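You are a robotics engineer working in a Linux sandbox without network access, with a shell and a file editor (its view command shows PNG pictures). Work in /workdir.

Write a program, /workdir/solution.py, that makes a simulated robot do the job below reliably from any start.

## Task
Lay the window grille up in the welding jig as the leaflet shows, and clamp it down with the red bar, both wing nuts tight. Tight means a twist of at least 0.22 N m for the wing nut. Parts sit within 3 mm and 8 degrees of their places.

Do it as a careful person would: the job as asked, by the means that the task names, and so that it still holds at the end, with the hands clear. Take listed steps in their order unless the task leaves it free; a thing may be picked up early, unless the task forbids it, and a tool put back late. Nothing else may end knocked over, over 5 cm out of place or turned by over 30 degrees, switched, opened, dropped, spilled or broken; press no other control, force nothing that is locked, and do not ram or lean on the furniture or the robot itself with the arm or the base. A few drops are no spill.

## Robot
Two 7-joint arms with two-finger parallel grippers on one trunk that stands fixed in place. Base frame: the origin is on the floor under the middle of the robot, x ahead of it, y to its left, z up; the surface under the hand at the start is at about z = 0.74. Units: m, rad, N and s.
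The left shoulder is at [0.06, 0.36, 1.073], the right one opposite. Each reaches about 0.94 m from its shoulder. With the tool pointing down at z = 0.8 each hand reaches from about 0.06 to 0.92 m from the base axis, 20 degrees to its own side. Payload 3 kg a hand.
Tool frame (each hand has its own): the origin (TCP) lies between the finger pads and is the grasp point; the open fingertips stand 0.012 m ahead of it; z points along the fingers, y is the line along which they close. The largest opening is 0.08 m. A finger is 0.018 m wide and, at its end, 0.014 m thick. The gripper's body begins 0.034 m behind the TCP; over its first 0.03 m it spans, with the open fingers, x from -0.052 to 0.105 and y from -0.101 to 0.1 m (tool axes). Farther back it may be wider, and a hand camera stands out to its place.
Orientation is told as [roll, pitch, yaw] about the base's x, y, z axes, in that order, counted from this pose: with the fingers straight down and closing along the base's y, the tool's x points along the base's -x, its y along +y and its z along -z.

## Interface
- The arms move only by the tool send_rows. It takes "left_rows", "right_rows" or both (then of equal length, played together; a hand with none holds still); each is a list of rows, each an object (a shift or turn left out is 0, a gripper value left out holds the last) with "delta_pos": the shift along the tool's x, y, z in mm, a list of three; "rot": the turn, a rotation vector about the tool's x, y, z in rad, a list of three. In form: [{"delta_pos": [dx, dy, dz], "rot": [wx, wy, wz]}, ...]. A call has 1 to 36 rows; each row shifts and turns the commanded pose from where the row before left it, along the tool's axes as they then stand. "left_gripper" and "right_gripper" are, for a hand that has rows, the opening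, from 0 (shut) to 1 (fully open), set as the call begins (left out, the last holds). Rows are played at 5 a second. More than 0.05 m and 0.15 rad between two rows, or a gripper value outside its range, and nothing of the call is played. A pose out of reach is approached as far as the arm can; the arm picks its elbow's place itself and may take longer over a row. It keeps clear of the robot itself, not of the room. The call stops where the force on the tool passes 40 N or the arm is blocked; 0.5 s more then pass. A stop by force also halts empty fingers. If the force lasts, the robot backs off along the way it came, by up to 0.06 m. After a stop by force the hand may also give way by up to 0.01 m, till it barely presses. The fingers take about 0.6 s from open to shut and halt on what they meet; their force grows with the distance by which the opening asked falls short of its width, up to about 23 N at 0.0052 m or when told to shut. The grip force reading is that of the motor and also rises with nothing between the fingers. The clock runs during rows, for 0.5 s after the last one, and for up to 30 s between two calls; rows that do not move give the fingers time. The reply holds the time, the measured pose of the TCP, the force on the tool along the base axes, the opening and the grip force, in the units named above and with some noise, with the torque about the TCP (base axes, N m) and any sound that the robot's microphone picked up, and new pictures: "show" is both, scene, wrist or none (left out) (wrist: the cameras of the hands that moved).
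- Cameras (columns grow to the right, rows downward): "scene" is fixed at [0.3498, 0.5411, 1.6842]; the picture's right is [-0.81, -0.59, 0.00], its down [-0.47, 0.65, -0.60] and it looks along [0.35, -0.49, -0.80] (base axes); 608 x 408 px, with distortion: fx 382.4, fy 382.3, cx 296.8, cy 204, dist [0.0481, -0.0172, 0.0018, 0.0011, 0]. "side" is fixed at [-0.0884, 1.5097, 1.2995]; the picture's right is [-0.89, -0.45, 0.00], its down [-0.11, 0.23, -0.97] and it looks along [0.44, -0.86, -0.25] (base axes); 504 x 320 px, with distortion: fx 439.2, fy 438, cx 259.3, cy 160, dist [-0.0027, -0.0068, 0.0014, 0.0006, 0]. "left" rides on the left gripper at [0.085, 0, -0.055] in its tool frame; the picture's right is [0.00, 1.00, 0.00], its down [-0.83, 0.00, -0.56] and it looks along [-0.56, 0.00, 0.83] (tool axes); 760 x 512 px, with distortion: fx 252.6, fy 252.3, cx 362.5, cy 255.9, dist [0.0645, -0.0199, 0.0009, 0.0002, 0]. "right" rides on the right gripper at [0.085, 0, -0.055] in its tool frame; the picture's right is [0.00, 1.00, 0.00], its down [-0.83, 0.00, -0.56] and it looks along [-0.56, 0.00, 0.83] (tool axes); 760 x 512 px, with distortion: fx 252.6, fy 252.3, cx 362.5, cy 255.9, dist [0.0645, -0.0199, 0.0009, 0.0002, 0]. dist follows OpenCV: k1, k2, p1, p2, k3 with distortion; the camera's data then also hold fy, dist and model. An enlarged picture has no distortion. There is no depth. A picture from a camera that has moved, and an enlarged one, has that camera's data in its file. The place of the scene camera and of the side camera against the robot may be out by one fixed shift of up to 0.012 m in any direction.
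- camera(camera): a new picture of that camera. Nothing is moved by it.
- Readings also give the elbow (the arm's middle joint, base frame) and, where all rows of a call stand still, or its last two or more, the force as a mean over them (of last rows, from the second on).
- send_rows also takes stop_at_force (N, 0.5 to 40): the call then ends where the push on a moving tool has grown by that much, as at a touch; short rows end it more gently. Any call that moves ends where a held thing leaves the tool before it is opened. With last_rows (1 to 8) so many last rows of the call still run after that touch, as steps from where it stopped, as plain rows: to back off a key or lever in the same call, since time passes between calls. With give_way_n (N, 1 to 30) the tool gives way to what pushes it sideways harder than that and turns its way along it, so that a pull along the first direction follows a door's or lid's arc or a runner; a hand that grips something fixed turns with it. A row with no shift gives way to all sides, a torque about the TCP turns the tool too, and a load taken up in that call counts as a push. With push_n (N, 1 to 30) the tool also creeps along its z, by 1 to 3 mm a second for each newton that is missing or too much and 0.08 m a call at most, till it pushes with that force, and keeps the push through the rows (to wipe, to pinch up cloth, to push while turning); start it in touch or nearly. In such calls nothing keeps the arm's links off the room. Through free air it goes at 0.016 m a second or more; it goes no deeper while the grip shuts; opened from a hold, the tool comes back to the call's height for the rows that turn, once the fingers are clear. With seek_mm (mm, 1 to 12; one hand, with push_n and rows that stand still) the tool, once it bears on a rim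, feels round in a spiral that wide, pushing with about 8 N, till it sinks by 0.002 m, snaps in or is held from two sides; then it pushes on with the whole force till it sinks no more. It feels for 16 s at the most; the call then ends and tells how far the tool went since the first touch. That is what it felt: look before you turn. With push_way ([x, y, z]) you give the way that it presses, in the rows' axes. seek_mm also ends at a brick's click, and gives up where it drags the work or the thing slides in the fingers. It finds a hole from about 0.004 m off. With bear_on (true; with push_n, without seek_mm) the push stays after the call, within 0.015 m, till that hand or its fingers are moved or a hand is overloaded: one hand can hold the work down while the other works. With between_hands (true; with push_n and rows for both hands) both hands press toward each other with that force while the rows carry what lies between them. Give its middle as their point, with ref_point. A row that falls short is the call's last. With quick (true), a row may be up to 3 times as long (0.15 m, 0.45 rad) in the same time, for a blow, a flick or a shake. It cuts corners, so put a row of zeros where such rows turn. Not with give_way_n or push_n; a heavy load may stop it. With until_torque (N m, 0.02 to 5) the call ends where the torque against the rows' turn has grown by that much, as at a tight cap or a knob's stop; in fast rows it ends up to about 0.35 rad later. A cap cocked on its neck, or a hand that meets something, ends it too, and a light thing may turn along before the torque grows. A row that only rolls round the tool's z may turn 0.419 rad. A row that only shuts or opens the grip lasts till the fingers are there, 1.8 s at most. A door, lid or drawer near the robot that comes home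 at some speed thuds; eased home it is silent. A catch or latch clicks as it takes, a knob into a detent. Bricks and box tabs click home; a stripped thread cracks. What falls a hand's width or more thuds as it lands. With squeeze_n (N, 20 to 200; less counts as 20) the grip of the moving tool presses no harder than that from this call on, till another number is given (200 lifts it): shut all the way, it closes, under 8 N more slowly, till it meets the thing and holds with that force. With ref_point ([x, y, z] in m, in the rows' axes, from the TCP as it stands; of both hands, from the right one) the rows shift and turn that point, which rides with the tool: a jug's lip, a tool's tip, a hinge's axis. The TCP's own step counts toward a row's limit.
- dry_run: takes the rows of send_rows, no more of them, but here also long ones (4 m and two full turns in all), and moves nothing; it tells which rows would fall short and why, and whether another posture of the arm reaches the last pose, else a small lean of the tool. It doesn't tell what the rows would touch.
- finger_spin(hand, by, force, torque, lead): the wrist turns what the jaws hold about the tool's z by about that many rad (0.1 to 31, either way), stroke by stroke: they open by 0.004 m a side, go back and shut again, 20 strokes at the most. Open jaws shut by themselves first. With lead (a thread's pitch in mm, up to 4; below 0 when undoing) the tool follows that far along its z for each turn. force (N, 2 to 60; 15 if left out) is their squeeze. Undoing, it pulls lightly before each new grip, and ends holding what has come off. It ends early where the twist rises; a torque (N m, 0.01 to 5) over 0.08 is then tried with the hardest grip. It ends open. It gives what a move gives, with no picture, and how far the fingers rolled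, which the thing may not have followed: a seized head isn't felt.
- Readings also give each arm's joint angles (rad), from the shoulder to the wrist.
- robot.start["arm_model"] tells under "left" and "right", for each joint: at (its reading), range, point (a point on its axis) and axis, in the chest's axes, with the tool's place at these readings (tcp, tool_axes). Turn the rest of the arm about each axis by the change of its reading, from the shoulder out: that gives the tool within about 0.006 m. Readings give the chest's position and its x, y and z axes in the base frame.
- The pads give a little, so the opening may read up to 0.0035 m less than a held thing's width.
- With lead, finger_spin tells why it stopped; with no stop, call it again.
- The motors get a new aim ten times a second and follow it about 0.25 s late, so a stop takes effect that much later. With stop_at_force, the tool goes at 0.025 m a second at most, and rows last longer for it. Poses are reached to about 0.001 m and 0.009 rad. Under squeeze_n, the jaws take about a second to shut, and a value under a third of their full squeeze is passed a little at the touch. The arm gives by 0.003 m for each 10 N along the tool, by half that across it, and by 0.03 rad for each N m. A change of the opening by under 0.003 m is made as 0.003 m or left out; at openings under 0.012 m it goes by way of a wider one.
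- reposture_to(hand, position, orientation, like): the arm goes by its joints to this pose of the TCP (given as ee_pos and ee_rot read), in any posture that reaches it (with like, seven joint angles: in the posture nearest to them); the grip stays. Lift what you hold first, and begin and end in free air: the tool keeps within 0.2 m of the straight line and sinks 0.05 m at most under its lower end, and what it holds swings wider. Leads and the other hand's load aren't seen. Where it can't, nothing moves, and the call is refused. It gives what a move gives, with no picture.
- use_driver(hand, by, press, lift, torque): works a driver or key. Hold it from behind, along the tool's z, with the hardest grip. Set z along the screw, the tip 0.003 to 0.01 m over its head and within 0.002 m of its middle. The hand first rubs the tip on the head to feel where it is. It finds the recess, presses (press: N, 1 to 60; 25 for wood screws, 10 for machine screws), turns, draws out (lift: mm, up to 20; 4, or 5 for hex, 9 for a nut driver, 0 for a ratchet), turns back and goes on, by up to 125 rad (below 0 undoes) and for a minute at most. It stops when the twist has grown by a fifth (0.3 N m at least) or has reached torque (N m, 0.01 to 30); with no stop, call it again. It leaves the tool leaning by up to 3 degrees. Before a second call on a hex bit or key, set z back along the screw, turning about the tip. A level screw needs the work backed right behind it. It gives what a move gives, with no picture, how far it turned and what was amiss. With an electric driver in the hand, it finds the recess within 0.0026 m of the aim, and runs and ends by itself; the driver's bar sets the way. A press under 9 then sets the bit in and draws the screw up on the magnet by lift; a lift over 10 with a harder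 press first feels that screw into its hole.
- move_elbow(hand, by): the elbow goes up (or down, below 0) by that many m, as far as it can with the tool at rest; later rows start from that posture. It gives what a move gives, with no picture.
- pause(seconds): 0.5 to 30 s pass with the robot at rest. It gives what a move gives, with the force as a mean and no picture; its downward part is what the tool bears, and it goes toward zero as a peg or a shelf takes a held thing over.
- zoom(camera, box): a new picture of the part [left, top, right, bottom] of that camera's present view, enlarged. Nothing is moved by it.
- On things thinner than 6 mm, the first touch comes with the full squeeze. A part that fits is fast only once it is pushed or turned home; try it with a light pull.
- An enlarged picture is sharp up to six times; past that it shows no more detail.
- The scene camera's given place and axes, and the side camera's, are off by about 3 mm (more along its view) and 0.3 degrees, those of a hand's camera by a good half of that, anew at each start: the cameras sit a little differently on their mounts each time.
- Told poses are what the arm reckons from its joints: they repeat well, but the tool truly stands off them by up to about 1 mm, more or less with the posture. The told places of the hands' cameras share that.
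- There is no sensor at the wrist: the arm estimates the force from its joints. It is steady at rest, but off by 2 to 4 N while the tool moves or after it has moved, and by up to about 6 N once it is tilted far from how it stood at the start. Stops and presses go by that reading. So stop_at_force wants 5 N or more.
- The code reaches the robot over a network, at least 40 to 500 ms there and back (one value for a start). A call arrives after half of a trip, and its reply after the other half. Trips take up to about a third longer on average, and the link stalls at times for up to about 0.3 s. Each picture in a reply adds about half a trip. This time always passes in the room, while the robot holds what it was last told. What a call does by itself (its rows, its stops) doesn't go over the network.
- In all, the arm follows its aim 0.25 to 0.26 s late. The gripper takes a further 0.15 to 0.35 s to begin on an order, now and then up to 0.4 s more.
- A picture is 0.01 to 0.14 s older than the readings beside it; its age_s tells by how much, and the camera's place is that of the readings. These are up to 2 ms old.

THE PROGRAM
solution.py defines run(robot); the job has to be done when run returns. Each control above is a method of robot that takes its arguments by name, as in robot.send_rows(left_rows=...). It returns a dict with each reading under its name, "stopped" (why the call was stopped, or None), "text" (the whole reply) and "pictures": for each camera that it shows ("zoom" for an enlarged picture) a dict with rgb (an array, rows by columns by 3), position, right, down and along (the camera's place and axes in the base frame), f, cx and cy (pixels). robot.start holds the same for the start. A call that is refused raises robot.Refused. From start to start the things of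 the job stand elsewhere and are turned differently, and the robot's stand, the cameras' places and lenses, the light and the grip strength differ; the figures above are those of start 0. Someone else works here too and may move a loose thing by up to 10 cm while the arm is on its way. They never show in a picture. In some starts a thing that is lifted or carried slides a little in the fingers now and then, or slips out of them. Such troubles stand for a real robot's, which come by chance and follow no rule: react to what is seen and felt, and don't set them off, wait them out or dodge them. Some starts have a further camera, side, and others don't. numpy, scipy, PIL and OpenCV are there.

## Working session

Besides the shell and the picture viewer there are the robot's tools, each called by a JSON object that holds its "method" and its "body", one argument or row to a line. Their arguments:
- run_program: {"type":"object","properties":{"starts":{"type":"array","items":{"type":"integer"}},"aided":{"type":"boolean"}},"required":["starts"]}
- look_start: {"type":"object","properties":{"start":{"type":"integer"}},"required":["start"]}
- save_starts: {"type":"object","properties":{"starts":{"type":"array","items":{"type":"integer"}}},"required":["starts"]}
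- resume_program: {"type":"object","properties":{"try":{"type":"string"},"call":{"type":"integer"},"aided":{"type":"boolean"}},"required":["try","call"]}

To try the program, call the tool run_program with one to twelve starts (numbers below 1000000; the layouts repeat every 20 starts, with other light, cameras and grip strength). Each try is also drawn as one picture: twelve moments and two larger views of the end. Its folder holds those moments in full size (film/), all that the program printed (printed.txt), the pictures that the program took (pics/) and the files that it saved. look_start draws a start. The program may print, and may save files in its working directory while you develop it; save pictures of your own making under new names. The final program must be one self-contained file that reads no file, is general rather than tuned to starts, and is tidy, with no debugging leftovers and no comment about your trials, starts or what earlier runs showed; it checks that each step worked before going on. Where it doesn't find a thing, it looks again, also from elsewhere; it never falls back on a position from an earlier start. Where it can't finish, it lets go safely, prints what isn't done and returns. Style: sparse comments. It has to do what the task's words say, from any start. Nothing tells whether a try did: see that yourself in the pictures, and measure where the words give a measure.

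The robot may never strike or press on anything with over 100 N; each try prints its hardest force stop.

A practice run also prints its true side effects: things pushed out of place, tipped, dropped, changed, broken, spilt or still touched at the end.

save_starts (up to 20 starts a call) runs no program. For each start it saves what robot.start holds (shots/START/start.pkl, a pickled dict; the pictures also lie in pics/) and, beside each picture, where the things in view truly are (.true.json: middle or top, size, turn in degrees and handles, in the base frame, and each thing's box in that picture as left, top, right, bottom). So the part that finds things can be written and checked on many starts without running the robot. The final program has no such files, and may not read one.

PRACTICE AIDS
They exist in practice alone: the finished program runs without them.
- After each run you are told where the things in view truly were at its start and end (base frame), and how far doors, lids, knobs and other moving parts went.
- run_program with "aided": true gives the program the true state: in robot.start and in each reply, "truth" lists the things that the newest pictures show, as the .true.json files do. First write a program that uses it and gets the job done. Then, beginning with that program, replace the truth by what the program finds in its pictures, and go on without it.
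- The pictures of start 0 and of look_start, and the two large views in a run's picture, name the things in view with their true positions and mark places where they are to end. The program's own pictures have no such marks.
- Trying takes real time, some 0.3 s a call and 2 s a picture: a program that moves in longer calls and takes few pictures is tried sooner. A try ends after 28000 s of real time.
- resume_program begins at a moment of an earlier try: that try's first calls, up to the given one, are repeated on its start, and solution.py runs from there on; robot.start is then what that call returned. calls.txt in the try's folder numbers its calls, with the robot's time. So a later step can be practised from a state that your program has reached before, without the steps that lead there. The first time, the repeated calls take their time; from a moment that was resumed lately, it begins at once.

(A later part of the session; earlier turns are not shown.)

View /workdir/v/m_scene0.png

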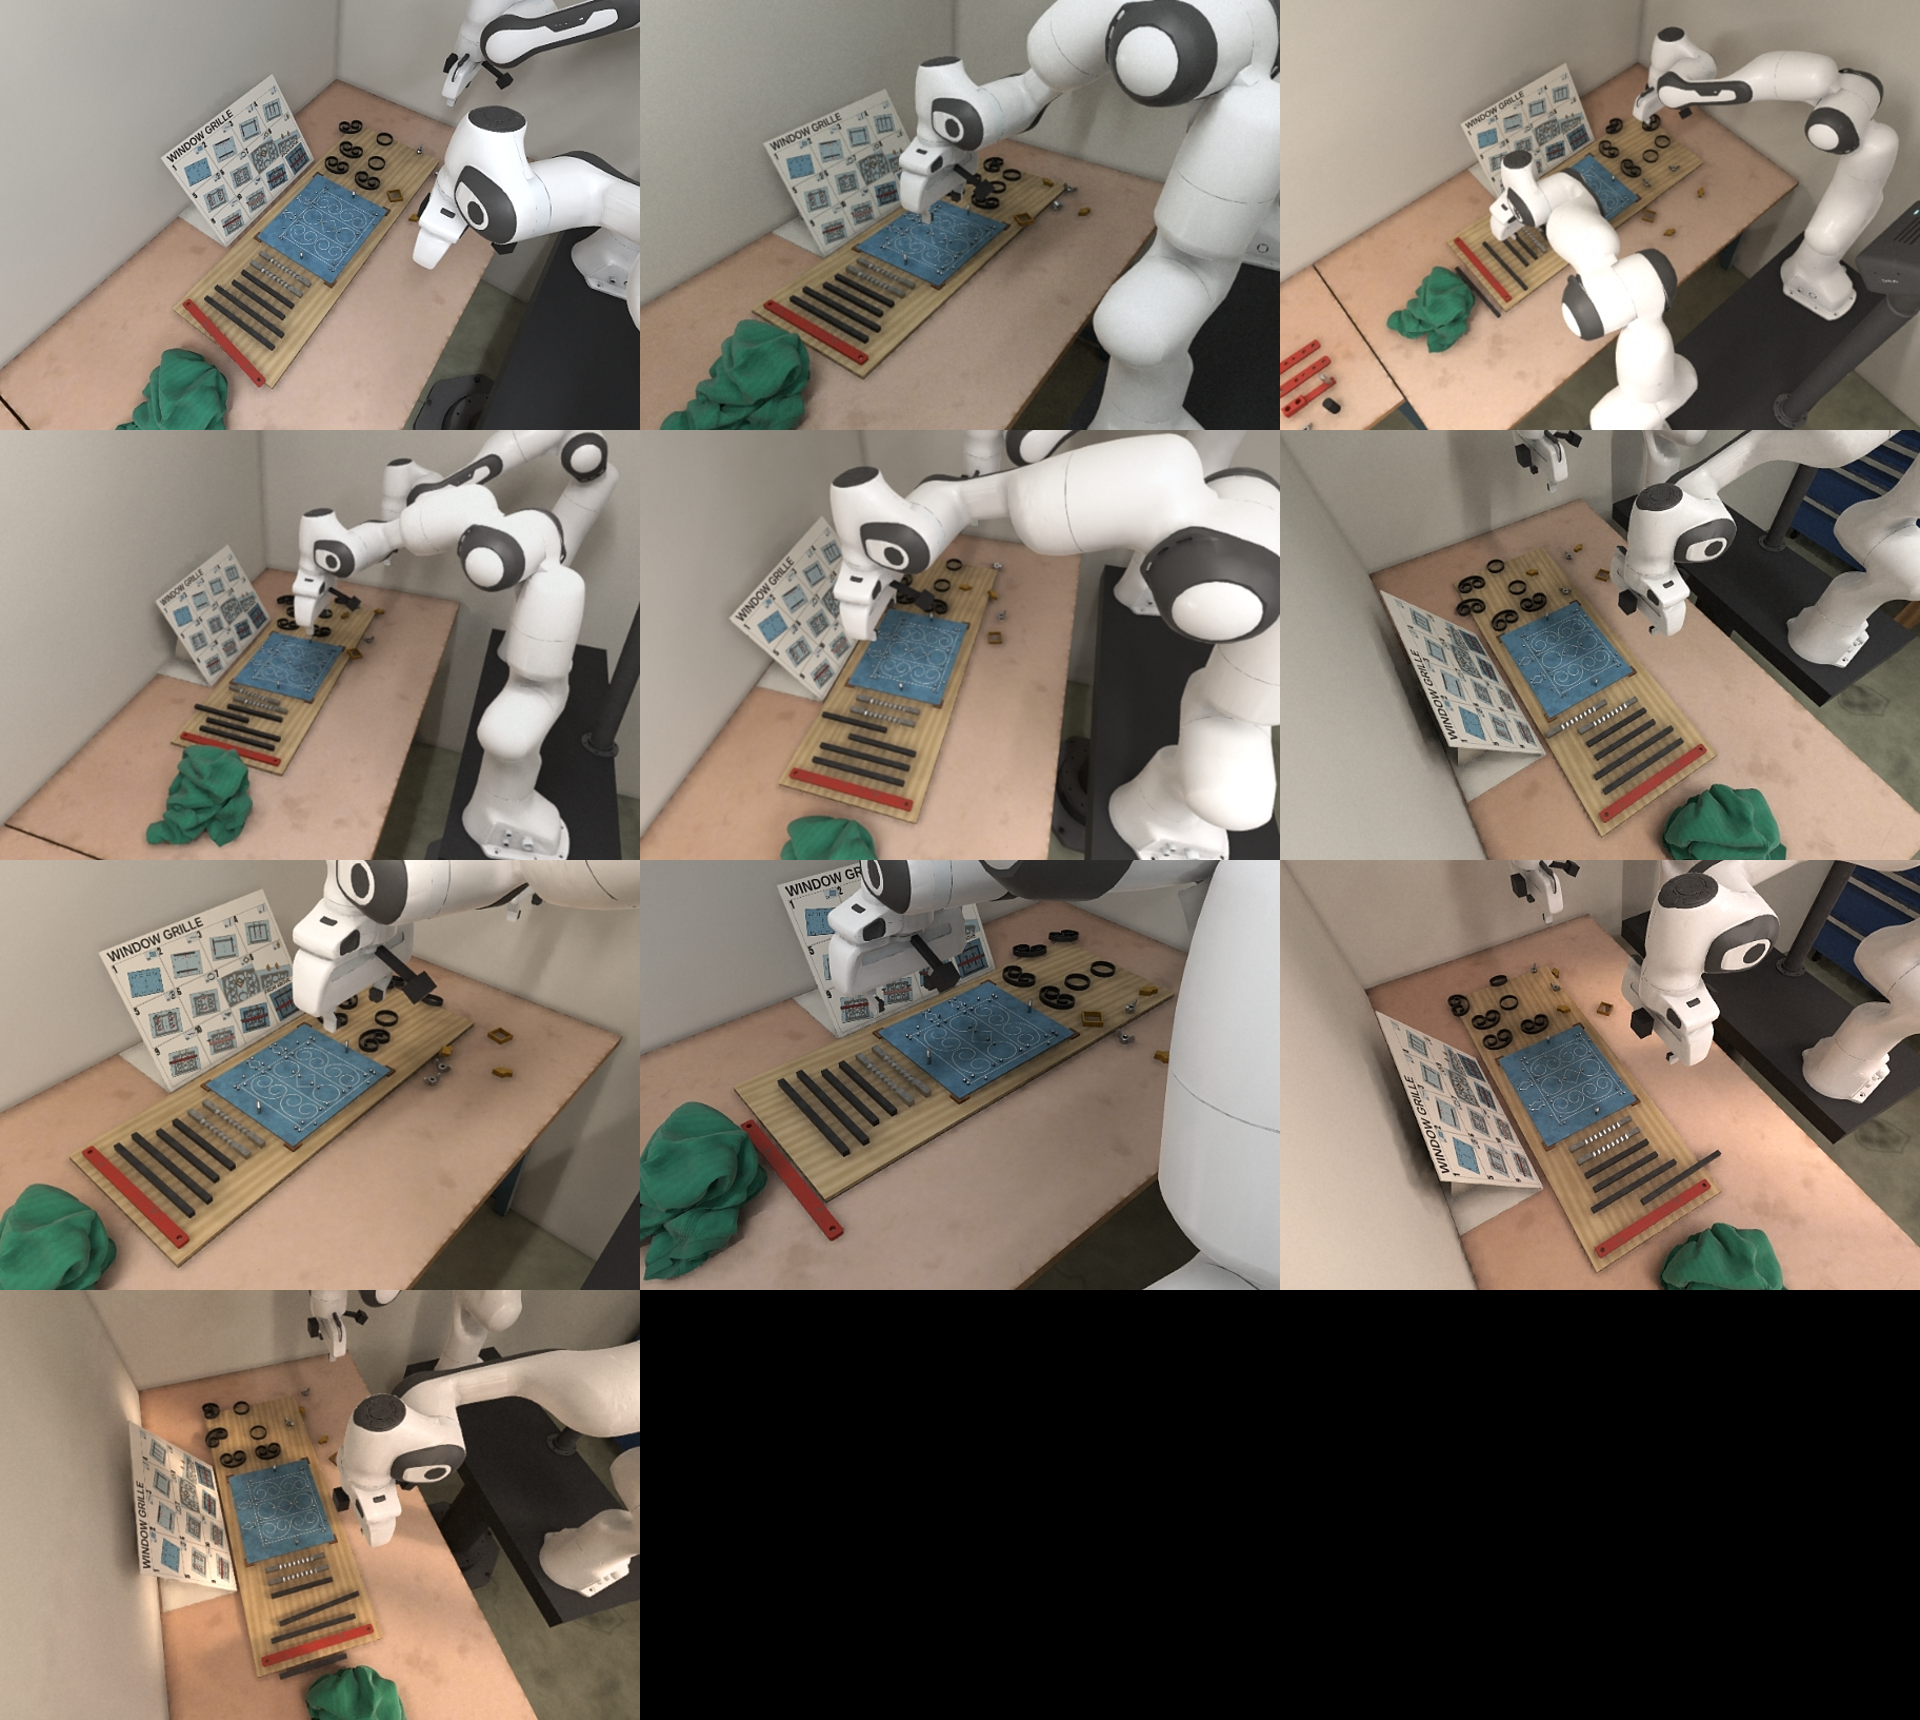

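View /workdir/v/m_scene1.png

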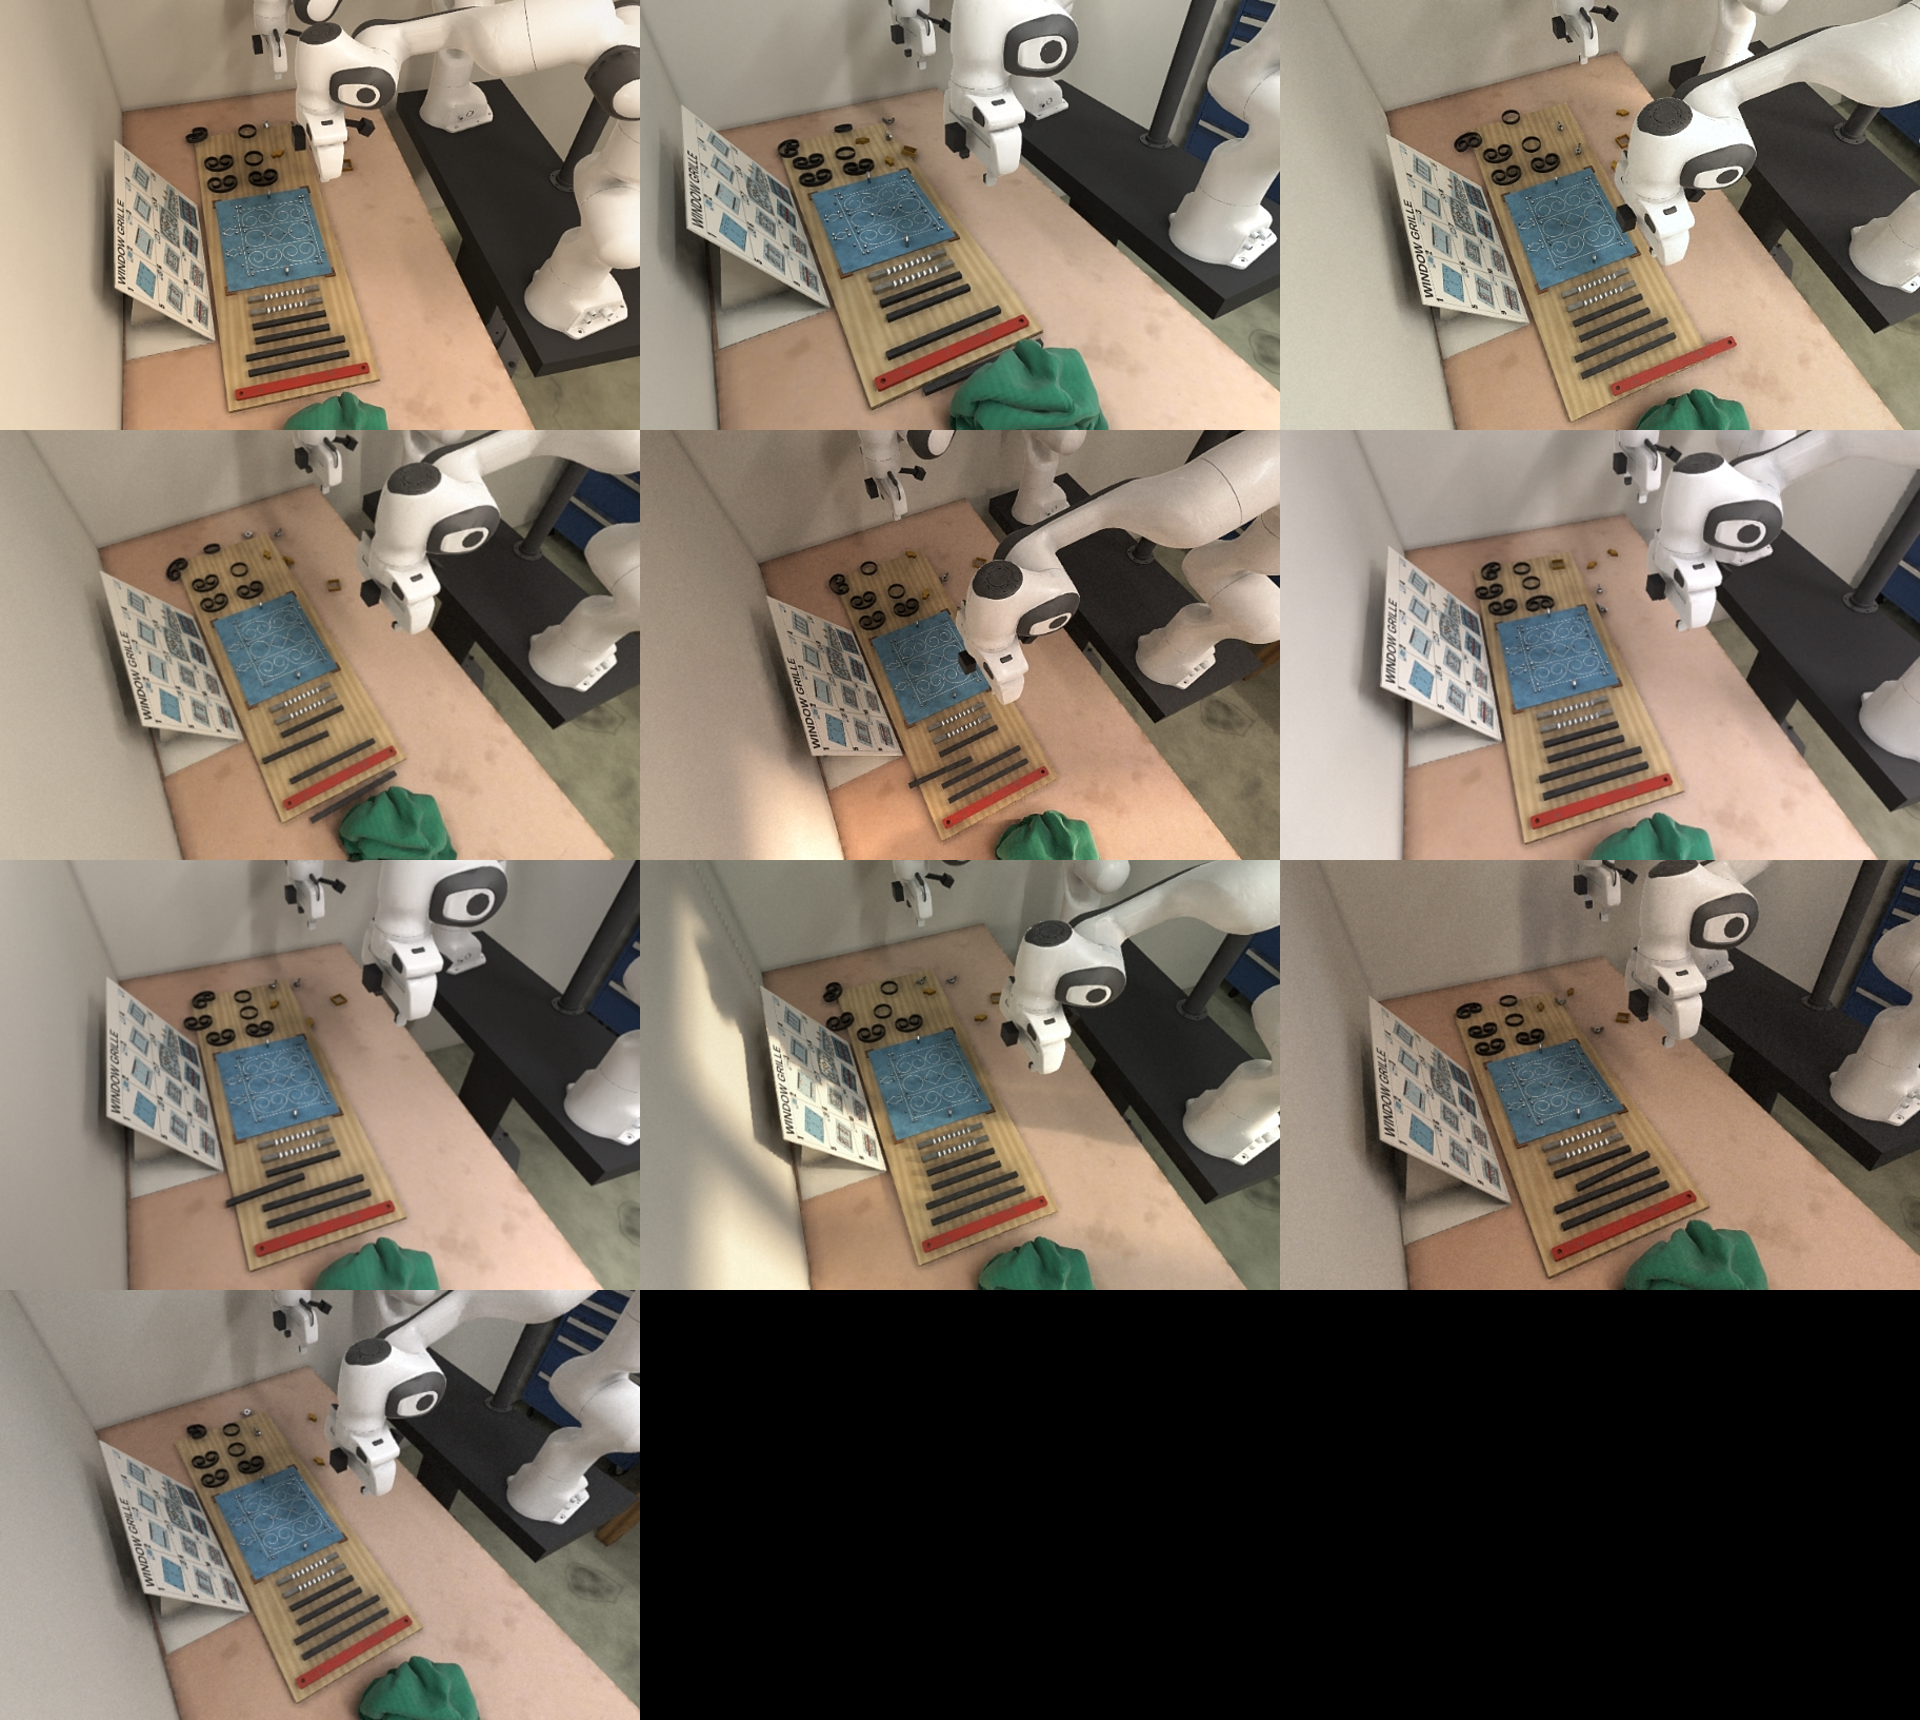

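```bash
cd /workdir && python3 -c "
import json,pickle,glob
for i in range(20):
    d=pickle.load(open(f'shots/{i}/start.pkl','rb'))
    print('==',i,d['left_ee_pos'],d['left_ee_rot'],d['right_ee_pos'],d['right_ee_rot'],d['chest position'],list(d['pictures']), d['pictures']['scene']['position'], d['pictures']['left']['f'],d['pictures']['left']['rgb'].shape, d['pictures']['scene']['rgb'].shape)
    seen={}
    for f in glob.glob(f'shots/{i}/pics/*.true.json'):
        for t in json.load(open(f))['things']:
            seen[(t['name'],tuple(t['centre']))]=t
    if i<4:
      for k in sorted(seen): print('  ',k,seen[k]['size'],seen[k]['yaw'])
    else: print(len(seen), sorted(set((k[0],tuple(seen[k]['size'])) for k in seen)))
"
```

```text
== 0 [0.4051, 0.0649, 1.067] [0.0, 0.0, 0.0] [0.5674, -0.4057, 1.0429] [0.0, 0.0, 0.002] [-0.0001, 0.0, 1.0731] ['scene', 'right', 'left', 'side'] [0.3498 0.5411 1.6842] 252.6 (512, 760, 3) (408, 608, 3)
   ('brass diamond', (0.609, -0.235, 0.756)) [0.055, 0.055, 0.012] -90.0
   ('brass spear tip', (0.431, -0.252, 0.746)) [0.024, 0.04, 0.012] -68.0
   ('brass spear tip', (0.524, -0.202, 0.746)) [0.024, 0.04, 0.012] -38.0
   ('clamp bar', (0.727, 0.392, 0.754)) [0.022, 0.284, 0.008] 83.0
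   ('iron ring', (0.723, -0.321, 0.756)) [0.056, 0.056, 0.012] -90.0
   ('iron ring', (0.758, -0.434, 0.756)) [0.056, 0.056, 0.012] -13.0
   ('iron scroll', (0.709, -0.235, 0.756)) [0.056, 0.083, 0.012] -90.0
   ('iron scroll', (0.823, -0.321, 0.756)) [0.056, 0.083, 0.012] -90.0
   ('iron scroll', (0.823, -0.235, 0.756)) [0.056, 0.083, 0.012] -90.0
   ('iron scroll', (0.883, -0.419, 0.756)) [0.056, 0.083, 0.012] -45.0
   ('long rail', (0.725, 0.301, 0.756)) [0.012, 0.219, 0.012] -90.0
   ('long rail', (0.725, 0.337, 0.756)) [0.012, 0.219, 0.012] -90.0
   ('plain bar', (0.725, 0.229, 0.756)) [0.012, 0.168, 0.012] -90.0
   ('plain bar', (0.725, 0.265, 0.756)) [0.012, 0.168, 0.012] -90.0
   ('twisted bar', (0.725, 0.157, 0.756)) [0.012, 0.168, 0.012] -90.0
   ('twisted bar', (0.725, 0.193, 0.756)) [0.012, 0.168, 0.012] -90.0
== 1 [0.5123, 0.2519, 0.9937] [0.0, 0.0, 0.0] [0.5134, -0.2754, 1.0926] [0.0, 0.002, 0.0] [0.0001, 0.0003, 1.073] ['scene', 'right', 'left', 'side'] [-0.052   1.0091  1.5787] 252.6 (512, 760, 3) (408, 608, 3)
   ('brass diamond', (0.527, -0.12, 0.756)) [0.055, 0.055, 0.012] 11.0
   ('brass spear tip', (0.421, -0.255, 0.746)) [0.024, 0.04, 0.012] -20.0
   ('brass spear tip', (0.568, -0.328, 0.756)) [0.024, 0.04, 0.012] -112.0
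   ('clamp bar', (0.675, 0.477, 0.754)) [0.022, 0.284, 0.008] -90.0
   ('iron ring', (0.673, -0.307, 0.756)) [0.056, 0.056, 0.012] -90.0
   ('iron ring', (0.673, -0.221, 0.756)) [0.056, 0.056, 0.012] -90.0
   ('iron scroll', (0.659, -0.135, 0.756)) [0.056, 0.083, 0.012] -90.0
   ('iron scroll', (0.754, -0.331, 0.756)) [0.056, 0.083, 0.012] -163.0
   ('iron scroll', (0.773, -0.221, 0.756)) [0.056, 0.083, 0.012] -90.0
   ('iron scroll', (0.773, -0.135, 0.756)) [0.056, 0.083, 0.012] -90.0
   ('long rail', (0.675, 0.401, 0.756)) [0.012, 0.219, 0.012] -90.0
   ('long rail', (0.675, 0.437, 0.756)) [0.012, 0.219, 0.012] -90.0
   ('plain bar', (0.675, 0.329, 0.756)) [0.012, 0.168, 0.012] -90.0
   ('plain bar', (0.675, 0.365, 0.756)) [0.012, 0.168, 0.012] -90.0
   ('twisted bar', (0.675, 0.257, 0.756)) [0.012, 0.168, 0.012] -90.0
   ('twisted bar', (0.675, 0.293, 0.756)) [0.012, 0.168, 0.012] -90.0
== 2 [0.6153, 0.2548, 1.0081] [0.0, -0.002, 0.0] [0.6414, -0.2681, 1.0677] [0.0, 0.0, -0.002] [-0.0002, -0.0002, 1.0732] ['scene', 'right', 'left', 'side'] [-0.1337  0.689   2.3248] 252.6 (512, 760, 3) (408, 608, 3)
   ('brass diamond', (0.529, -0.153, 0.746)) [0.055, 0.055, 0.012] -16.0
   ('brass spear tip', (0.44, -0.156, 0.746)) [0.024, 0.04, 0.012] -19.0
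   ('brass spear tip', (0.483, -0.353, 0.746)) [0.024, 0.04, 0.012] -150.0
   ('clamp bar', (0.725, 0.377, 0.754)) [0.022, 0.284, 0.008] -90.0
   ('iron ring', (0.703, -0.329, 0.756)) [0.056, 0.056, 0.012] 85.0
   ('iron ring', (0.723, -0.407, 0.756)) [0.056, 0.056, 0.012] -90.0
   ('iron scroll', (0.709, -0.235, 0.756)) [0.056, 0.083, 0.012] -90.0
   ('iron scroll', (0.811, -0.442, 0.756)) [0.056, 0.083, 0.012] 15.0
   ('iron scroll', (0.823, -0.235, 0.756)) [0.056, 0.083, 0.012] -90.0
   ('iron scroll', (0.889, -0.33, 0.755)) [0.056, 0.083, 0.012] 29.0
   ('long rail', (0.674, 0.431, 0.746)) [0.012, 0.219, 0.012] -89.0
   ('long rail', (0.687, 0.318, 0.756)) [0.012, 0.219, 0.012] -89.0
   ('plain bar', (0.725, 0.229, 0.756)) [0.012, 0.168, 0.012] -90.0
   ('plain bar', (0.725, 0.265, 0.756)) [0.012, 0.168, 0.012] -90.0
   ('twisted bar', (0.725, 0.157, 0.756)) [0.012, 0.168, 0.012] -90.0
   ('twisted bar', (0.725, 0.193, 0.756)) [0.012, 0.168, 0.012] -90.0
== 3 [0.5682, 0.1558, 1.0512] [0.0, 0.002, 0.003] [0.4934, -0.2952, 1.0503] [0.0, 0.0, 0.0] [0.0001, -0.0001, 1.0729] ['scene', 'right', 'left', 'side'] [0.1303 1.3239 1.7989] 252.6 (512, 760, 3) (408, 608, 3)
   ('brass diamond', (0.555, -0.154, 0.753)) [0.055, 0.055, 0.012] -83.0
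   ('brass spear tip', (0.554, -0.443, 0.752)) [0.024, 0.04, 0.012] -56.0
   ('brass spear tip', (0.656, -0.368, 0.756)) [0.024, 0.04, 0.012] 161.0
   ('clamp bar', (0.725, 0.377, 0.754)) [0.022, 0.284, 0.008] -90.0
   ('iron ring', (0.705, -0.467, 0.753)) [0.056, 0.056, 0.012] 37.0
   ('iron ring', (0.73, -0.353, 0.756)) [0.056, 0.056, 0.012] -54.0
   ('iron scroll', (0.709, -0.235, 0.756)) [0.056, 0.083, 0.012] -90.0
   ('iron scroll', (0.823, -0.321, 0.756)) [0.056, 0.083, 0.012] -90.0
   ('iron scroll', (0.823, -0.235, 0.756)) [0.056, 0.083, 0.012] -90.0
   ('iron scroll', (0.894, -0.399, 0.754)) [0.056, 0.083, 0.012] 79.0
   ('long rail', (0.725, 0.301, 0.756)) [0.012, 0.219, 0.012] -90.0
   ('long rail', (0.725, 0.337, 0.756)) [0.012, 0.219, 0.012] -90.0
   ('plain bar', (0.725, 0.229, 0.756)) [0.012, 0.168, 0.012] -90.0
   ('plain bar', (0.81, 0.264, 0.756)) [0.012, 0.168, 0.012] 89.0
   ('twisted bar', (0.725, 0.193, 0.756)) [0.012, 0.168, 0.012] -90.0
   ('twisted bar', (0.76, 0.159, 0.756)) [0.012, 0.168, 0.012] -96.0
== 4 [0.6521, 0.2483, 1.0664] [0.0, 0.0, 0.002] [0.5582, -0.191, 1.0596] [0.0, 0.0, 0.0] [0.0001, -0.0001, 1.073] ['scene', 'right', 'left', 'side'] [0.3689 0.7547 1.6261] 252.6 (512, 760, 3) (408, 608, 3)
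16 [('brass diamond', (0.055, 0.055, 0.012)), ('brass spear tip', (0.024, 0.04, 0.012)), ('clamp bar', (0.022, 0.284, 0.008)), ('iron ring', (0.056, 0.056, 0.012)), ('iron scroll', (0.056, 0.083, 0.012)), ('long rail', (0.012, 0.219, 0.012)), ('plain bar', (0.012, 0.168, 0.012)), ('twisted bar', (0.012, 0.168, 0.012))]
== 5 [0.5526, 0.1711, 0.9853] [0.0, 0.0, 0.0] [0.5576, -0.2442, 1.0954] [0.0, 0.0, 0.002] [-0.0001, -0.0002, 1.0729] ['scene', 'right', 'left', 'side'] [0.926  0.5723 1.6042] 252.6 (512, 760, 3) (408, 608, 3)
16 [('brass diamond', (0.055, 0.055, 0.012)), ('brass spear tip', (0.024, 0.04, 0.012)), ('clamp bar', (0.022, 0.284, 0.008)), ('iron ring', (0.056, 0.056, 0.012)), ('iron scroll', (0.056, 0.083, 0.012)), ('long rail', (0.012, 0.219, 0.012)), ('plain bar', (0.012, 0.168, 0.012)), ('twisted bar', (0.012, 0.168, 0.012))]
== 6 [0.5406, 0.1532, 1.0942] [-0.002, -0.002, 0.002] [0.5421, -0.3451, 1.0742] [0.0, 0.0, 0.002] [0.0002, -0.0001, 1.0733] ['scene', 'right', 'left', 'side'] [0.1575 0.6504 1.4955] 252.6 (512, 760, 3) (408, 608, 3)
16 [('brass diamond', (0.055, 0.055, 0.012)), ('brass spear tip', (0.024, 0.04, 0.012)), ('clamp bar', (0.022, 0.284, 0.008)), ('iron ring', (0.056, 0.056, 0.012)), ('iron scroll', (0.056, 0.083, 0.012)), ('long rail', (0.012, 0.219, 0.012)), ('plain bar', (0.012, 0.168, 0.012)), ('twisted bar', (0.012, 0.168, 0.012))]
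== 7 [0.6256, 0.2034, 0.9884] [0.0, -0.002, 0.0] [0.5487, -0.2931, 1.0552] [0.0, 0.0, 0.0] [-0.0001, 0.0, 1.0732] ['scene', 'right', 'left', 'side'] [0.0444 0.5952 1.4168] 252.6 (512, 760, 3) (408, 608, 3)
16 [('brass diamond', (0.055, 0.055, 0.012)), ('brass spear tip', (0.024, 0.04, 0.012)), ('clamp bar', (0.022, 0.284, 0.008)), ('iron ring', (0.056, 0.056, 0.012)), ('iron scroll', (0.056, 0.083, 0.012)), ('long rail', (0.012, 0.219, 0.012)), ('plain bar', (0.012, 0.168, 0.012)), ('twisted bar', (0.012, 0.168, 0.012))]
== 8 [0.5732, 0.2225, 1.0616] [0.0, 0.0, 0.0] [0.5754, -0.26, 1.057] [0.0, 0.0, 0.0] [0.0, -0.0, 1.073] ['scene', 'right', 'left', 'side'] [0.9187 0.5743 1.6177] 252.6 (512, 760, 3) (408, 608, 3)
16 [('brass diamond', (0.055, 0.055, 0.012)), ('brass spear tip', (0.024, 0.04, 0.012)), ('clamp bar', (0.022, 0.284, 0.008)), ('iron ring', (0.056, 0.056, 0.012)), ('iron scroll', (0.056, 0.083, 0.012)), ('long rail', (0.012, 0.219, 0.012)), ('plain bar', (0.012, 0.168, 0.012)), ('twisted bar', (0.012, 0.168, 0.012))]
== 9 [0.6435, 0.203, 1.0691] [0.0, 0.0, 0.0] [0.5377, -0.3391, 1.029] [-0.002, 0.003, 0.007] [-0.0001, 0.0, 1.0731] ['scene', 'right', 'left', 'side'] [0.8363 0.5297 1.7424] 252.6 (512, 760, 3) (408, 608, 3)
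16 [('brass diamond', (0.055, 0.055, 0.012)), ('brass spear tip', (0.024, 0.04, 0.012)), ('clamp bar', (0.022, 0.284, 0.008)), ('iron ring', (0.056, 0.056, 0.012)), ('iron scroll', (0.056, 0.083, 0.012)), ('long rail', (0.012, 0.219, 0.012)), ('plain bar', (0.012, 0.168, 0.012)), ('twisted bar', (0.012, 0.168, 0.012))]
== 10 [0.5751, 0.1299, 1.0946] [0.0, 0.0, 0.0] [0.5862, -0.3437, 1.0115] [0.0, 0.002, 0.002] [0.0002, -0.0, 1.073] ['scene', 'right', 'left', 'side'] [0.7726 0.9565 1.8708] 252.6 (512, 760, 3) (408, 608, 3)
16 [('brass diamond', (0.055, 0.055, 0.012)), ('brass spear tip', (0.024, 0.04, 0.012)), ('clamp bar', (0.022, 0.284, 0.008)), ('iron ring', (0.056, 0.056, 0.012)), ('iron scroll', (0.056, 0.083, 0.012)), ('long rail', (0.012, 0.219, 0.012)), ('plain bar', (0.012, 0.168, 0.012)), ('twisted bar', (0.012, 0.168, 0.012))]
== 11 [0.5462, 0.197, 0.9864] [0.0, 0.0, 0.0] [0.455, -0.3091, 0.9914] [0.0, 0.0, 0.002] [0.0003, -0.0001, 1.0731] ['scene', 'right', 'left', 'side'] [0.87   0.7637 1.406 ] 252.6 (512, 760, 3) (408, 608, 3)
16 [('brass diamond', (0.055, 0.055, 0.012)), ('brass spear tip', (0.024, 0.04, 0.012)), ('clamp bar', (0.022, 0.284, 0.008)), ('iron ring', (0.056, 0.056, 0.012)), ('iron scroll', (0.056, 0.083, 0.012)), ('long rail', (0.012, 0.219, 0.012)), ('plain bar', (0.012, 0.168, 0.012)), ('twisted bar', (0.012, 0.168, 0.012))]
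== 12 [0.6468, 0.1971, 0.9982] [0.0, 0.002, 0.002] [0.5658, -0.3422, 1.0186] [0.0, 0.0, 0.0] [0.0002, -0.0, 1.0729] ['scene', 'right', 'left', 'side'] [0.8931 0.549  1.668 ] 252.6 (512, 760, 3) (408, 608, 3)
16 [('brass diamond', (0.055, 0.055, 0.012)), ('brass spear tip', (0.024, 0.04, 0.012)), ('clamp bar', (0.022, 0.284, 0.008)), ('iron ring', (0.056, 0.056, 0.012)), ('iron scroll', (0.056, 0.083, 0.012)), ('long rail', (0.012, 0.219, 0.012)), ('plain bar', (0.012, 0.168, 0.012)), ('twisted bar', (0.012, 0.168, 0.012))]
== 13 [0.5495, 0.1956, 1.0676] [0.0, 0.0, 0.0] [0.4759, -0.2542, 1.0554] [0.0, 0.0, 0.0] [0.0001, 0.0001, 1.0728] ['scene', 'right', 'left', 'side'] [0.8916 0.5815 1.6818] 252.6 (512, 760, 3) (408, 608, 3)
16 [('brass diamond', (0.055, 0.055, 0.012)), ('brass spear tip', (0.024, 0.04, 0.012)), ('clamp bar', (0.022, 0.284, 0.008)), ('iron ring', (0.056, 0.056, 0.012)), ('iron scroll', (0.056, 0.083, 0.012)), ('long rail', (0.012, 0.219, 0.012)), ('plain bar', (0.012, 0.168, 0.012)), ('twisted bar', (0.012, 0.168, 0.012))]
== 14 [0.6259, 0.2771, 1.0323] [0.0, 0.0, 0.0] [0.6172, -0.2856, 1.0272] [0.0, 0.0, 0.0] [0.0001, 0.0, 1.0731] ['scene', 'right', 'left', 'side'] [0.8409 0.5725 1.7247] 252.6 (512, 760, 3) (408, 608, 3)
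16 [('brass diamond', (0.055, 0.055, 0.012)), ('brass spear tip', (0.024, 0.04, 0.012)), ('clamp bar', (0.022, 0.284, 0.008)), ('iron ring', (0.056, 0.056, 0.012)), ('iron scroll', (0.056, 0.083, 0.012)), ('long rail', (0.012, 0.219, 0.012)), ('plain bar', (0.012, 0.168, 0.012)), ('twisted bar', (0.012, 0.168, 0.012))]
== 15 [0.5119, 0.1007, 0.9978] [0.0, 0.0, 0.0] [0.4556, -0.2532, 1.0711] [0.0, -0.002, 0.0] [0.0001, 0.0001, 1.0729] ['scene', 'right', 'left', 'side'] [0.836  0.6239 1.5302] 252.6 (512, 760, 3) (408, 608, 3)
16 [('brass diamond', (0.055, 0.055, 0.012)), ('brass spear tip', (0.024, 0.04, 0.012)), ('clamp bar', (0.022, 0.284, 0.008)), ('iron ring', (0.056, 0.056, 0.012)), ('iron scroll', (0.056, 0.083, 0.012)), ('long rail', (0.012, 0.219, 0.012)), ('plain bar', (0.012, 0.168, 0.012)), ('twisted bar', (0.012, 0.168, 0.012))]
== 16 [0.5772, 0.1948, 1.0798] [0.0, 0.0, 0.0] [0.5784, -0.2998, 1.0156] [0.0, 0.0, 0.002] [0.0, -0.0002, 1.0729] ['scene', 'right', 'left', 'side'] [0.9085 0.7431 1.5497] 252.6 (512, 760, 3) (408, 608, 3)
16 [('brass diamond', (0.055, 0.055, 0.012)), ('brass spear tip', (0.024, 0.04, 0.012)), ('clamp bar', (0.022, 0.284, 0.008)), ('iron ring', (0.056, 0.056, 0.012)), ('iron scroll', (0.056, 0.083, 0.012)), ('long rail', (0.012, 0.219, 0.012)), ('plain bar', (0.012, 0.168, 0.012)), ('twisted bar', (0.012, 0.168, 0.012))]
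== 17 [0.5007, 0.1343, 0.9853] [0.0, 0.002, 0.002] [0.5763, -0.3811, 1.016] [-0.002, -0.002, 0.003] [0.0001, -0.0001, 1.0729] ['scene', 'right', 'left', 'side'] [0.8367 0.6143 1.6553] 252.6 (512, 760, 3) (408, 608, 3)
16 [('brass diamond', (0.055, 0.055, 0.012)), ('brass spear tip', (0.024, 0.04, 0.012)), ('clamp bar', (0.022, 0.284, 0.008)), ('iron ring', (0.056, 0.056, 0.012)), ('iron scroll', (0.056, 0.083, 0.012)), ('long rail', (0.012, 0.219, 0.012)), ('plain bar', (0.012, 0.168, 0.012)), ('twisted bar', (0.012, 0.168, 0.012))]
== 18 [0.5641, 0.2081, 0.9963] [0.0, 0.0, 0.0] [0.4918, -0.2216, 1.0652] [0.0, 0.0, 0.0] [-0.0001, 0.0, 1.0731] ['scene', 'right', 'left', 'side'] [0.9469 0.7744 1.4551] 252.6 (512, 760, 3) (408, 608, 3)
16 [('brass diamond', (0.055, 0.055, 0.012)), ('brass spear tip', (0.024, 0.04, 0.012)), ('clamp bar', (0.022, 0.284, 0.008)), ('iron ring', (0.056, 0.056, 0.012)), ('iron scroll', (0.056, 0.083, 0.012)), ('long rail', (0.012, 0.219, 0.012)), ('plain bar', (0.012, 0.168, 0.012)), ('twisted bar', (0.012, 0.168, 0.012))]
== 19 [0.5932, 0.2223, 0.9953] [0.0, 0.0, 0.0] [0.4966, -0.2382, 1.0448] [0.0, 0.0, 0.0] [-0.0002, 0.0001, 1.0729] ['scene', 'right', 'left', 'side'] [0.9354 0.6726 1.5966] 252.6 (512, 760, 3) (408, 608, 3)
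16 [('brass diamond', (0.055, 0.055, 0.012)), ('brass spear tip', (0.024, 0.04, 0.012)), ('clamp bar', (0.022, 0.284, 0.008)), ('iron ring', (0.056, 0.056, 0.012)), ('iron scroll', (0.056, 0.083, 0.012)), ('long rail', (0.012, 0.219, 0.012)), ('plain bar', (0.012, 0.168, 0.012)), ('twisted bar', (0.012, 0.168, 0.012))]
```

```bash
cd /workdir && cat > base.py <<'EOF'
import numpy as np, pickle, time
import cv2
from scipy.spatial.transform import Rotation as Rot
R0=np.diag([-1.,1.,-1.])
def ori(yaw=0,pitch=0,roll=0):
    return Rot.from_euler('xyz',[roll,pitch,yaw]).as_matrix()@R0
class Arm:
    def __init__(s,robot,name):
        s.r=robot; s.n=name; s.read(robot.start); s.p=s.mp.copy(); s.R=s.mR.copy()
    def read(s,rep):
        s.rep=rep
        s.mp=np.array(rep[s.n+'_ee_pos']); s.mR=Rot.from_euler('xyz',rep[s.n+'_ee_rot']).as_matrix()@R0
        s.w=rep[s.n+'_width']; s.F=np.array(rep[s.n+'_force'])
    def rows(s,p,R,step=0.045,p0=None,Ra=None):
        p0=s.p if p0 is None else p0; Ra=s.R if Ra is None else Ra
        rv=Rot.from_matrix(Ra.T@R).as_rotvec(); d=np.array(p)-p0
        n=int(max(1,np.ceil(np.linalg.norm(d)/step),np.ceil(np.linalg.norm(rv)/0.14)))
        out=[]; Rc=Ra
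        for i in range(n):
            out.append({'delta_pos':(Rc.T@d/n*1000).tolist(),'rot':(rv/n).tolist()})
            Rc=Rc@Rot.from_rotvec(rv/n).as_matrix()
        return out
    def go(s,p,R=None,grip=None,step=0.045,**kw):
        R=s.R if R is None else R
        rows=s.rows(p,R,step)
        for i in range(0,len(rows),36):
            a={s.n+'_rows':rows[i:i+36]}
            if grip is not None: a[s.n+'_gripper']=grip
            rep=s.r.send_rows(**a,**kw); s.read(rep)
            if rep['stopped']:
                print('STOP',rep['stopped']); s.p=s.mp.copy(); s.R=s.mR.copy(); return rep
        s.p=np.array(p,float); s.R=R
        return rep
def save(name,pic):
    pickle.dump(pic,open(name+'.pkl','wb'))
    cv2.imwrite(name+'.png',pic['rgb'][:,:,::-1])
EOF
cat base.py > solution.py && cat >> solution.py <<'EOF'
def run(robot):
    L=Arm(robot,'left'); R=Arm(robot,'right')
    print(robot.start.get('truth'))
    rep=L.go([0.45,0.45,1.05],ori()); print(rep['text'])
    rep=robot.camera(camera='scene'); save('scene',rep['pictures']['scene']); print(rep['text'], list(rep))
    rep=robot.zoom(camera='scene',box=[85,20,305,220]); save('leaf',rep['pictures']['zoom']); print({k:(v if k!='rgb' else v.shape) for k,v in rep['pictures']['zoom'].items()}, rep['text'])
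    rep=R.go([0.70,0.0,1.0],ori(0,-0.5),show='wrist'); print(rep['text']); save('leaf2',rep['pictures']['right'])
    for i,b in enumerate([[230,100,500,330]]):
        rep=robot.zoom(camera='right',box=b); save(f'leaf3_{i}',rep['pictures']['zoom']); print({k:(v if k!='rgb' else v.shape) for k,v in rep['pictures']['zoom'].items()})
    rep=R.go([0.70,0.0,0.92],ori(0,0),show='wrist'); print(rep['text']); save('jig',rep['pictures']['right'])
    rep=robot.zoom(camera='right',box=[130,0,600,330]); save('jigz',rep['pictures']['zoom'])
    print(rep.get('truth'))
EOF
```

```text
(no output)
```

{"method": "run_program", "body": {
  "starts": [6],
  "aided": true
}}

```text
start 6: the program ran to its end; ended at 10 s after 7 calls; force stops 0; side effects: none; picture: runs/002_start6/film.png
truly, at the start (base frame, m): long rail middle [0.775, 0.351, 0.756], turned -90.0 degrees; long rail middle [0.775, 0.387, 0.756], turned -90.0 degrees; plain bar middle [0.775, 0.279, 0.756], turned -90.0 degrees; plain bar middle [0.775, 0.315, 0.756], turned -90.0 degrees; twisted bar middle [0.775, 0.207, 0.756], turned -90.0 degrees; twisted bar middle [0.775, 0.243, 0.756], turned -90.0 degrees; iron scroll middle [0.873, -0.185, 0.756], turned -90.0 degrees; iron scroll middle [0.901, -0.273, 0.756], turned 66.0 degrees; iron scroll middle [0.87, -0.415, 0.754], turned 174.0 degrees; iron scroll middle [0.744, -0.182, 0.756], turned 180.0 degrees; iron ring middle [0.773, -0.271, 0.756], turned -90.0 degrees; iron ring middle [0.74, -0.415, 0.753], turned 167.0 degrees; brass diamond middle [0.547, -0.401, 0.746], turned 30.0 degrees; brass spear tip middle [0.479, -0.284, 0.746], turned -57.0 degrees; brass spear tip middle [0.603, -0.261, 0.751], turned -8.0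 degrees; clamp bar middle [0.775, 0.427, 0.754], turned -90.0 degrees
truly, at the end (base frame, m): long rail middle [0.775, 0.351, 0.756], turned -90.0 degrees; long rail middle [0.775, 0.387, 0.756], turned -90.0 degrees; plain bar middle [0.775, 0.279, 0.756], turned -90.0 degrees; plain bar middle [0.775, 0.315, 0.756], turned -90.0 degrees; twisted bar middle [0.775, 0.207, 0.756], turned -90.0 degrees; twisted bar middle [0.775, 0.243, 0.756], turned -90.0 degrees; iron scroll middle [0.873, -0.185, 0.756], turned -90.0 degrees; iron scroll middle [0.901, -0.273, 0.756], turned 66.0 degrees; iron scroll middle [0.87, -0.415, 0.754], turned 174.0 degrees; iron scroll middle [0.744, -0.182, 0.756], turned 180.0 degrees; iron ring middle [0.773, -0.271, 0.756], turned -90.0 degrees; iron ring middle [0.74, -0.415, 0.753], turned 167.0 degrees; brass diamond middle [0.547, -0.401, 0.746], turned 30.0 degrees; brass spear tip middle [0.479, -0.284, 0.746], turned -57.0 degrees; brass spear tip middle [0.603, -0.261, 0.751], turned -8.0 degrees; clamp bar middle [0.775, 0.427, 0.754], turned -90.0 degrees
right_elbow: [0.315, -0.255, 1.248]
right joints allow a turn about the tool's z of: [1.571, -4.538]
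chest position: [0.0002, -0.0001, 1.0733]
chest axes: [[1.0, 0.0, 0.0], [0.0, 1.0, 0.0], [0.0, 0.0, 1.0]]
[{'name': 'long rail', 'centre': [0.775, 0.351, 0.756], 'size': [0.012, 0.219, 0.012], 'yaw': -90.0, 'tilt': 0, 'foot_top_z': [0.75, 0.762]}, {'name': 'long rail', 'centre': [0.775, 0.387, 0.756], 'size': [0.012, 0.219, 0.012], 'yaw': -90.0, 'tilt': 0, 'foot_top_z': [0.75, 0.762]}, {'name': 'plain bar', 'centre': [0.775, 0.279, 0.756], 'size': [0.012, 0.168, 0.012], 'yaw': -90.0, 'tilt': 0, 'foot_top_z': [0.75, 0.762]}, {'name': 'plain bar', 'centre': [0.775, 0.315, 0.756], 'size': [0.012, 0.168, 0.012], 'yaw': -90.0, 'tilt': 0, 'foot_top_z': [0.75, 0.762]}, {'name': 'twisted bar', 'centre': [0.775, 0.207, 0.756], 'size': [0.012, 0.168, 0.012], 'yaw': -90.0, 'tilt': 0, 'foot_top_z': [0.75, 0.762]}, {'name': 'twisted bar', 'centre': [0.775, 0.243, 0.756], 'size': [0.012, 0.168, 0.012], 'yaw': -90.0, 'tilt': 0, 'foot_top_z': [0.75, 0.762]}, {'name': 'iron scroll', 'centre': [0.873, -0.185, 0.756], 'size': [0.056, 0.083, 0.012], 'yaw': -90.0, 'tilt': 0, 'foot_top_z': [0.75, 0.762]}, {'name': 'iron scroll', 'centre': [0.901, -0.273, 0.756], 'size': [0.056, 0.083, 0.012], 'yaw': 66.0, 'tilt': 0, 'foot_top_z': [0.75, 0.762]}, {'name': 'iron scroll', 'centre': [0.87, -0.415, 0.754], 'size': [0.056, 0.083, 0.012], 'yaw': 174.0, 'tilt': 12, 'foot_top_z': [0.739, 0.769]}, {'name': 'iron scroll', 'centre': [0.744, -0.182, 0.756], 'size': [0.056, 0.083, 0.012], 'yaw': 180.0, 'tilt': 0, 'foot_top_z': [0.75, 0.762]}, {'name': 'iron ring', 'centre': [0.773, -0.271, 0.756], 'size': [0.056, 0.056, 0.012], 'yaw': -90.0, 'tilt': 0, 'foot_top_z': [0.75, 0.762]}, {'name': 'iron ring', 'centre': [0.74, -0.415, 0.753], 'size': [0.056, 0.056, 0.012], 'yaw': 167.0, 'tilt': 16, 'foot_top_z':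 [0.738, 0.768]}, {'name': 'brass diamond', 'centre': [0.547, -0.401, 0.746], 'size': [0.055, 0.055, 0.012], 'yaw': 30.0, 'tilt': 0, 'foot_top_z': [0.74, 0.752]}, {'name': 'brass spear tip', 'centre': [0.479, -0.284, 0.746], 'size': [0.024, 0.04, 0.012], 'yaw': -57.0, 'tilt': 0, 'foot_top_z': [0.74, 0.752]}, {'name': 'brass spear tip', 'centre': [0.603, -0.261, 0.751], 'size': [0.024, 0.04, 0.012], 'yaw': -8.0, 'tilt': 28, 'foot_top_z': [0.737, 0.764]}, {'name': 'clamp bar', 'centre': [0.775, 0.427, 0.754], 'size': [0.022, 0.284, 0.008], 'yaw': -90.0, 'tilt': 0, 'foot_top_z': [0.75, 0.758]}]
```

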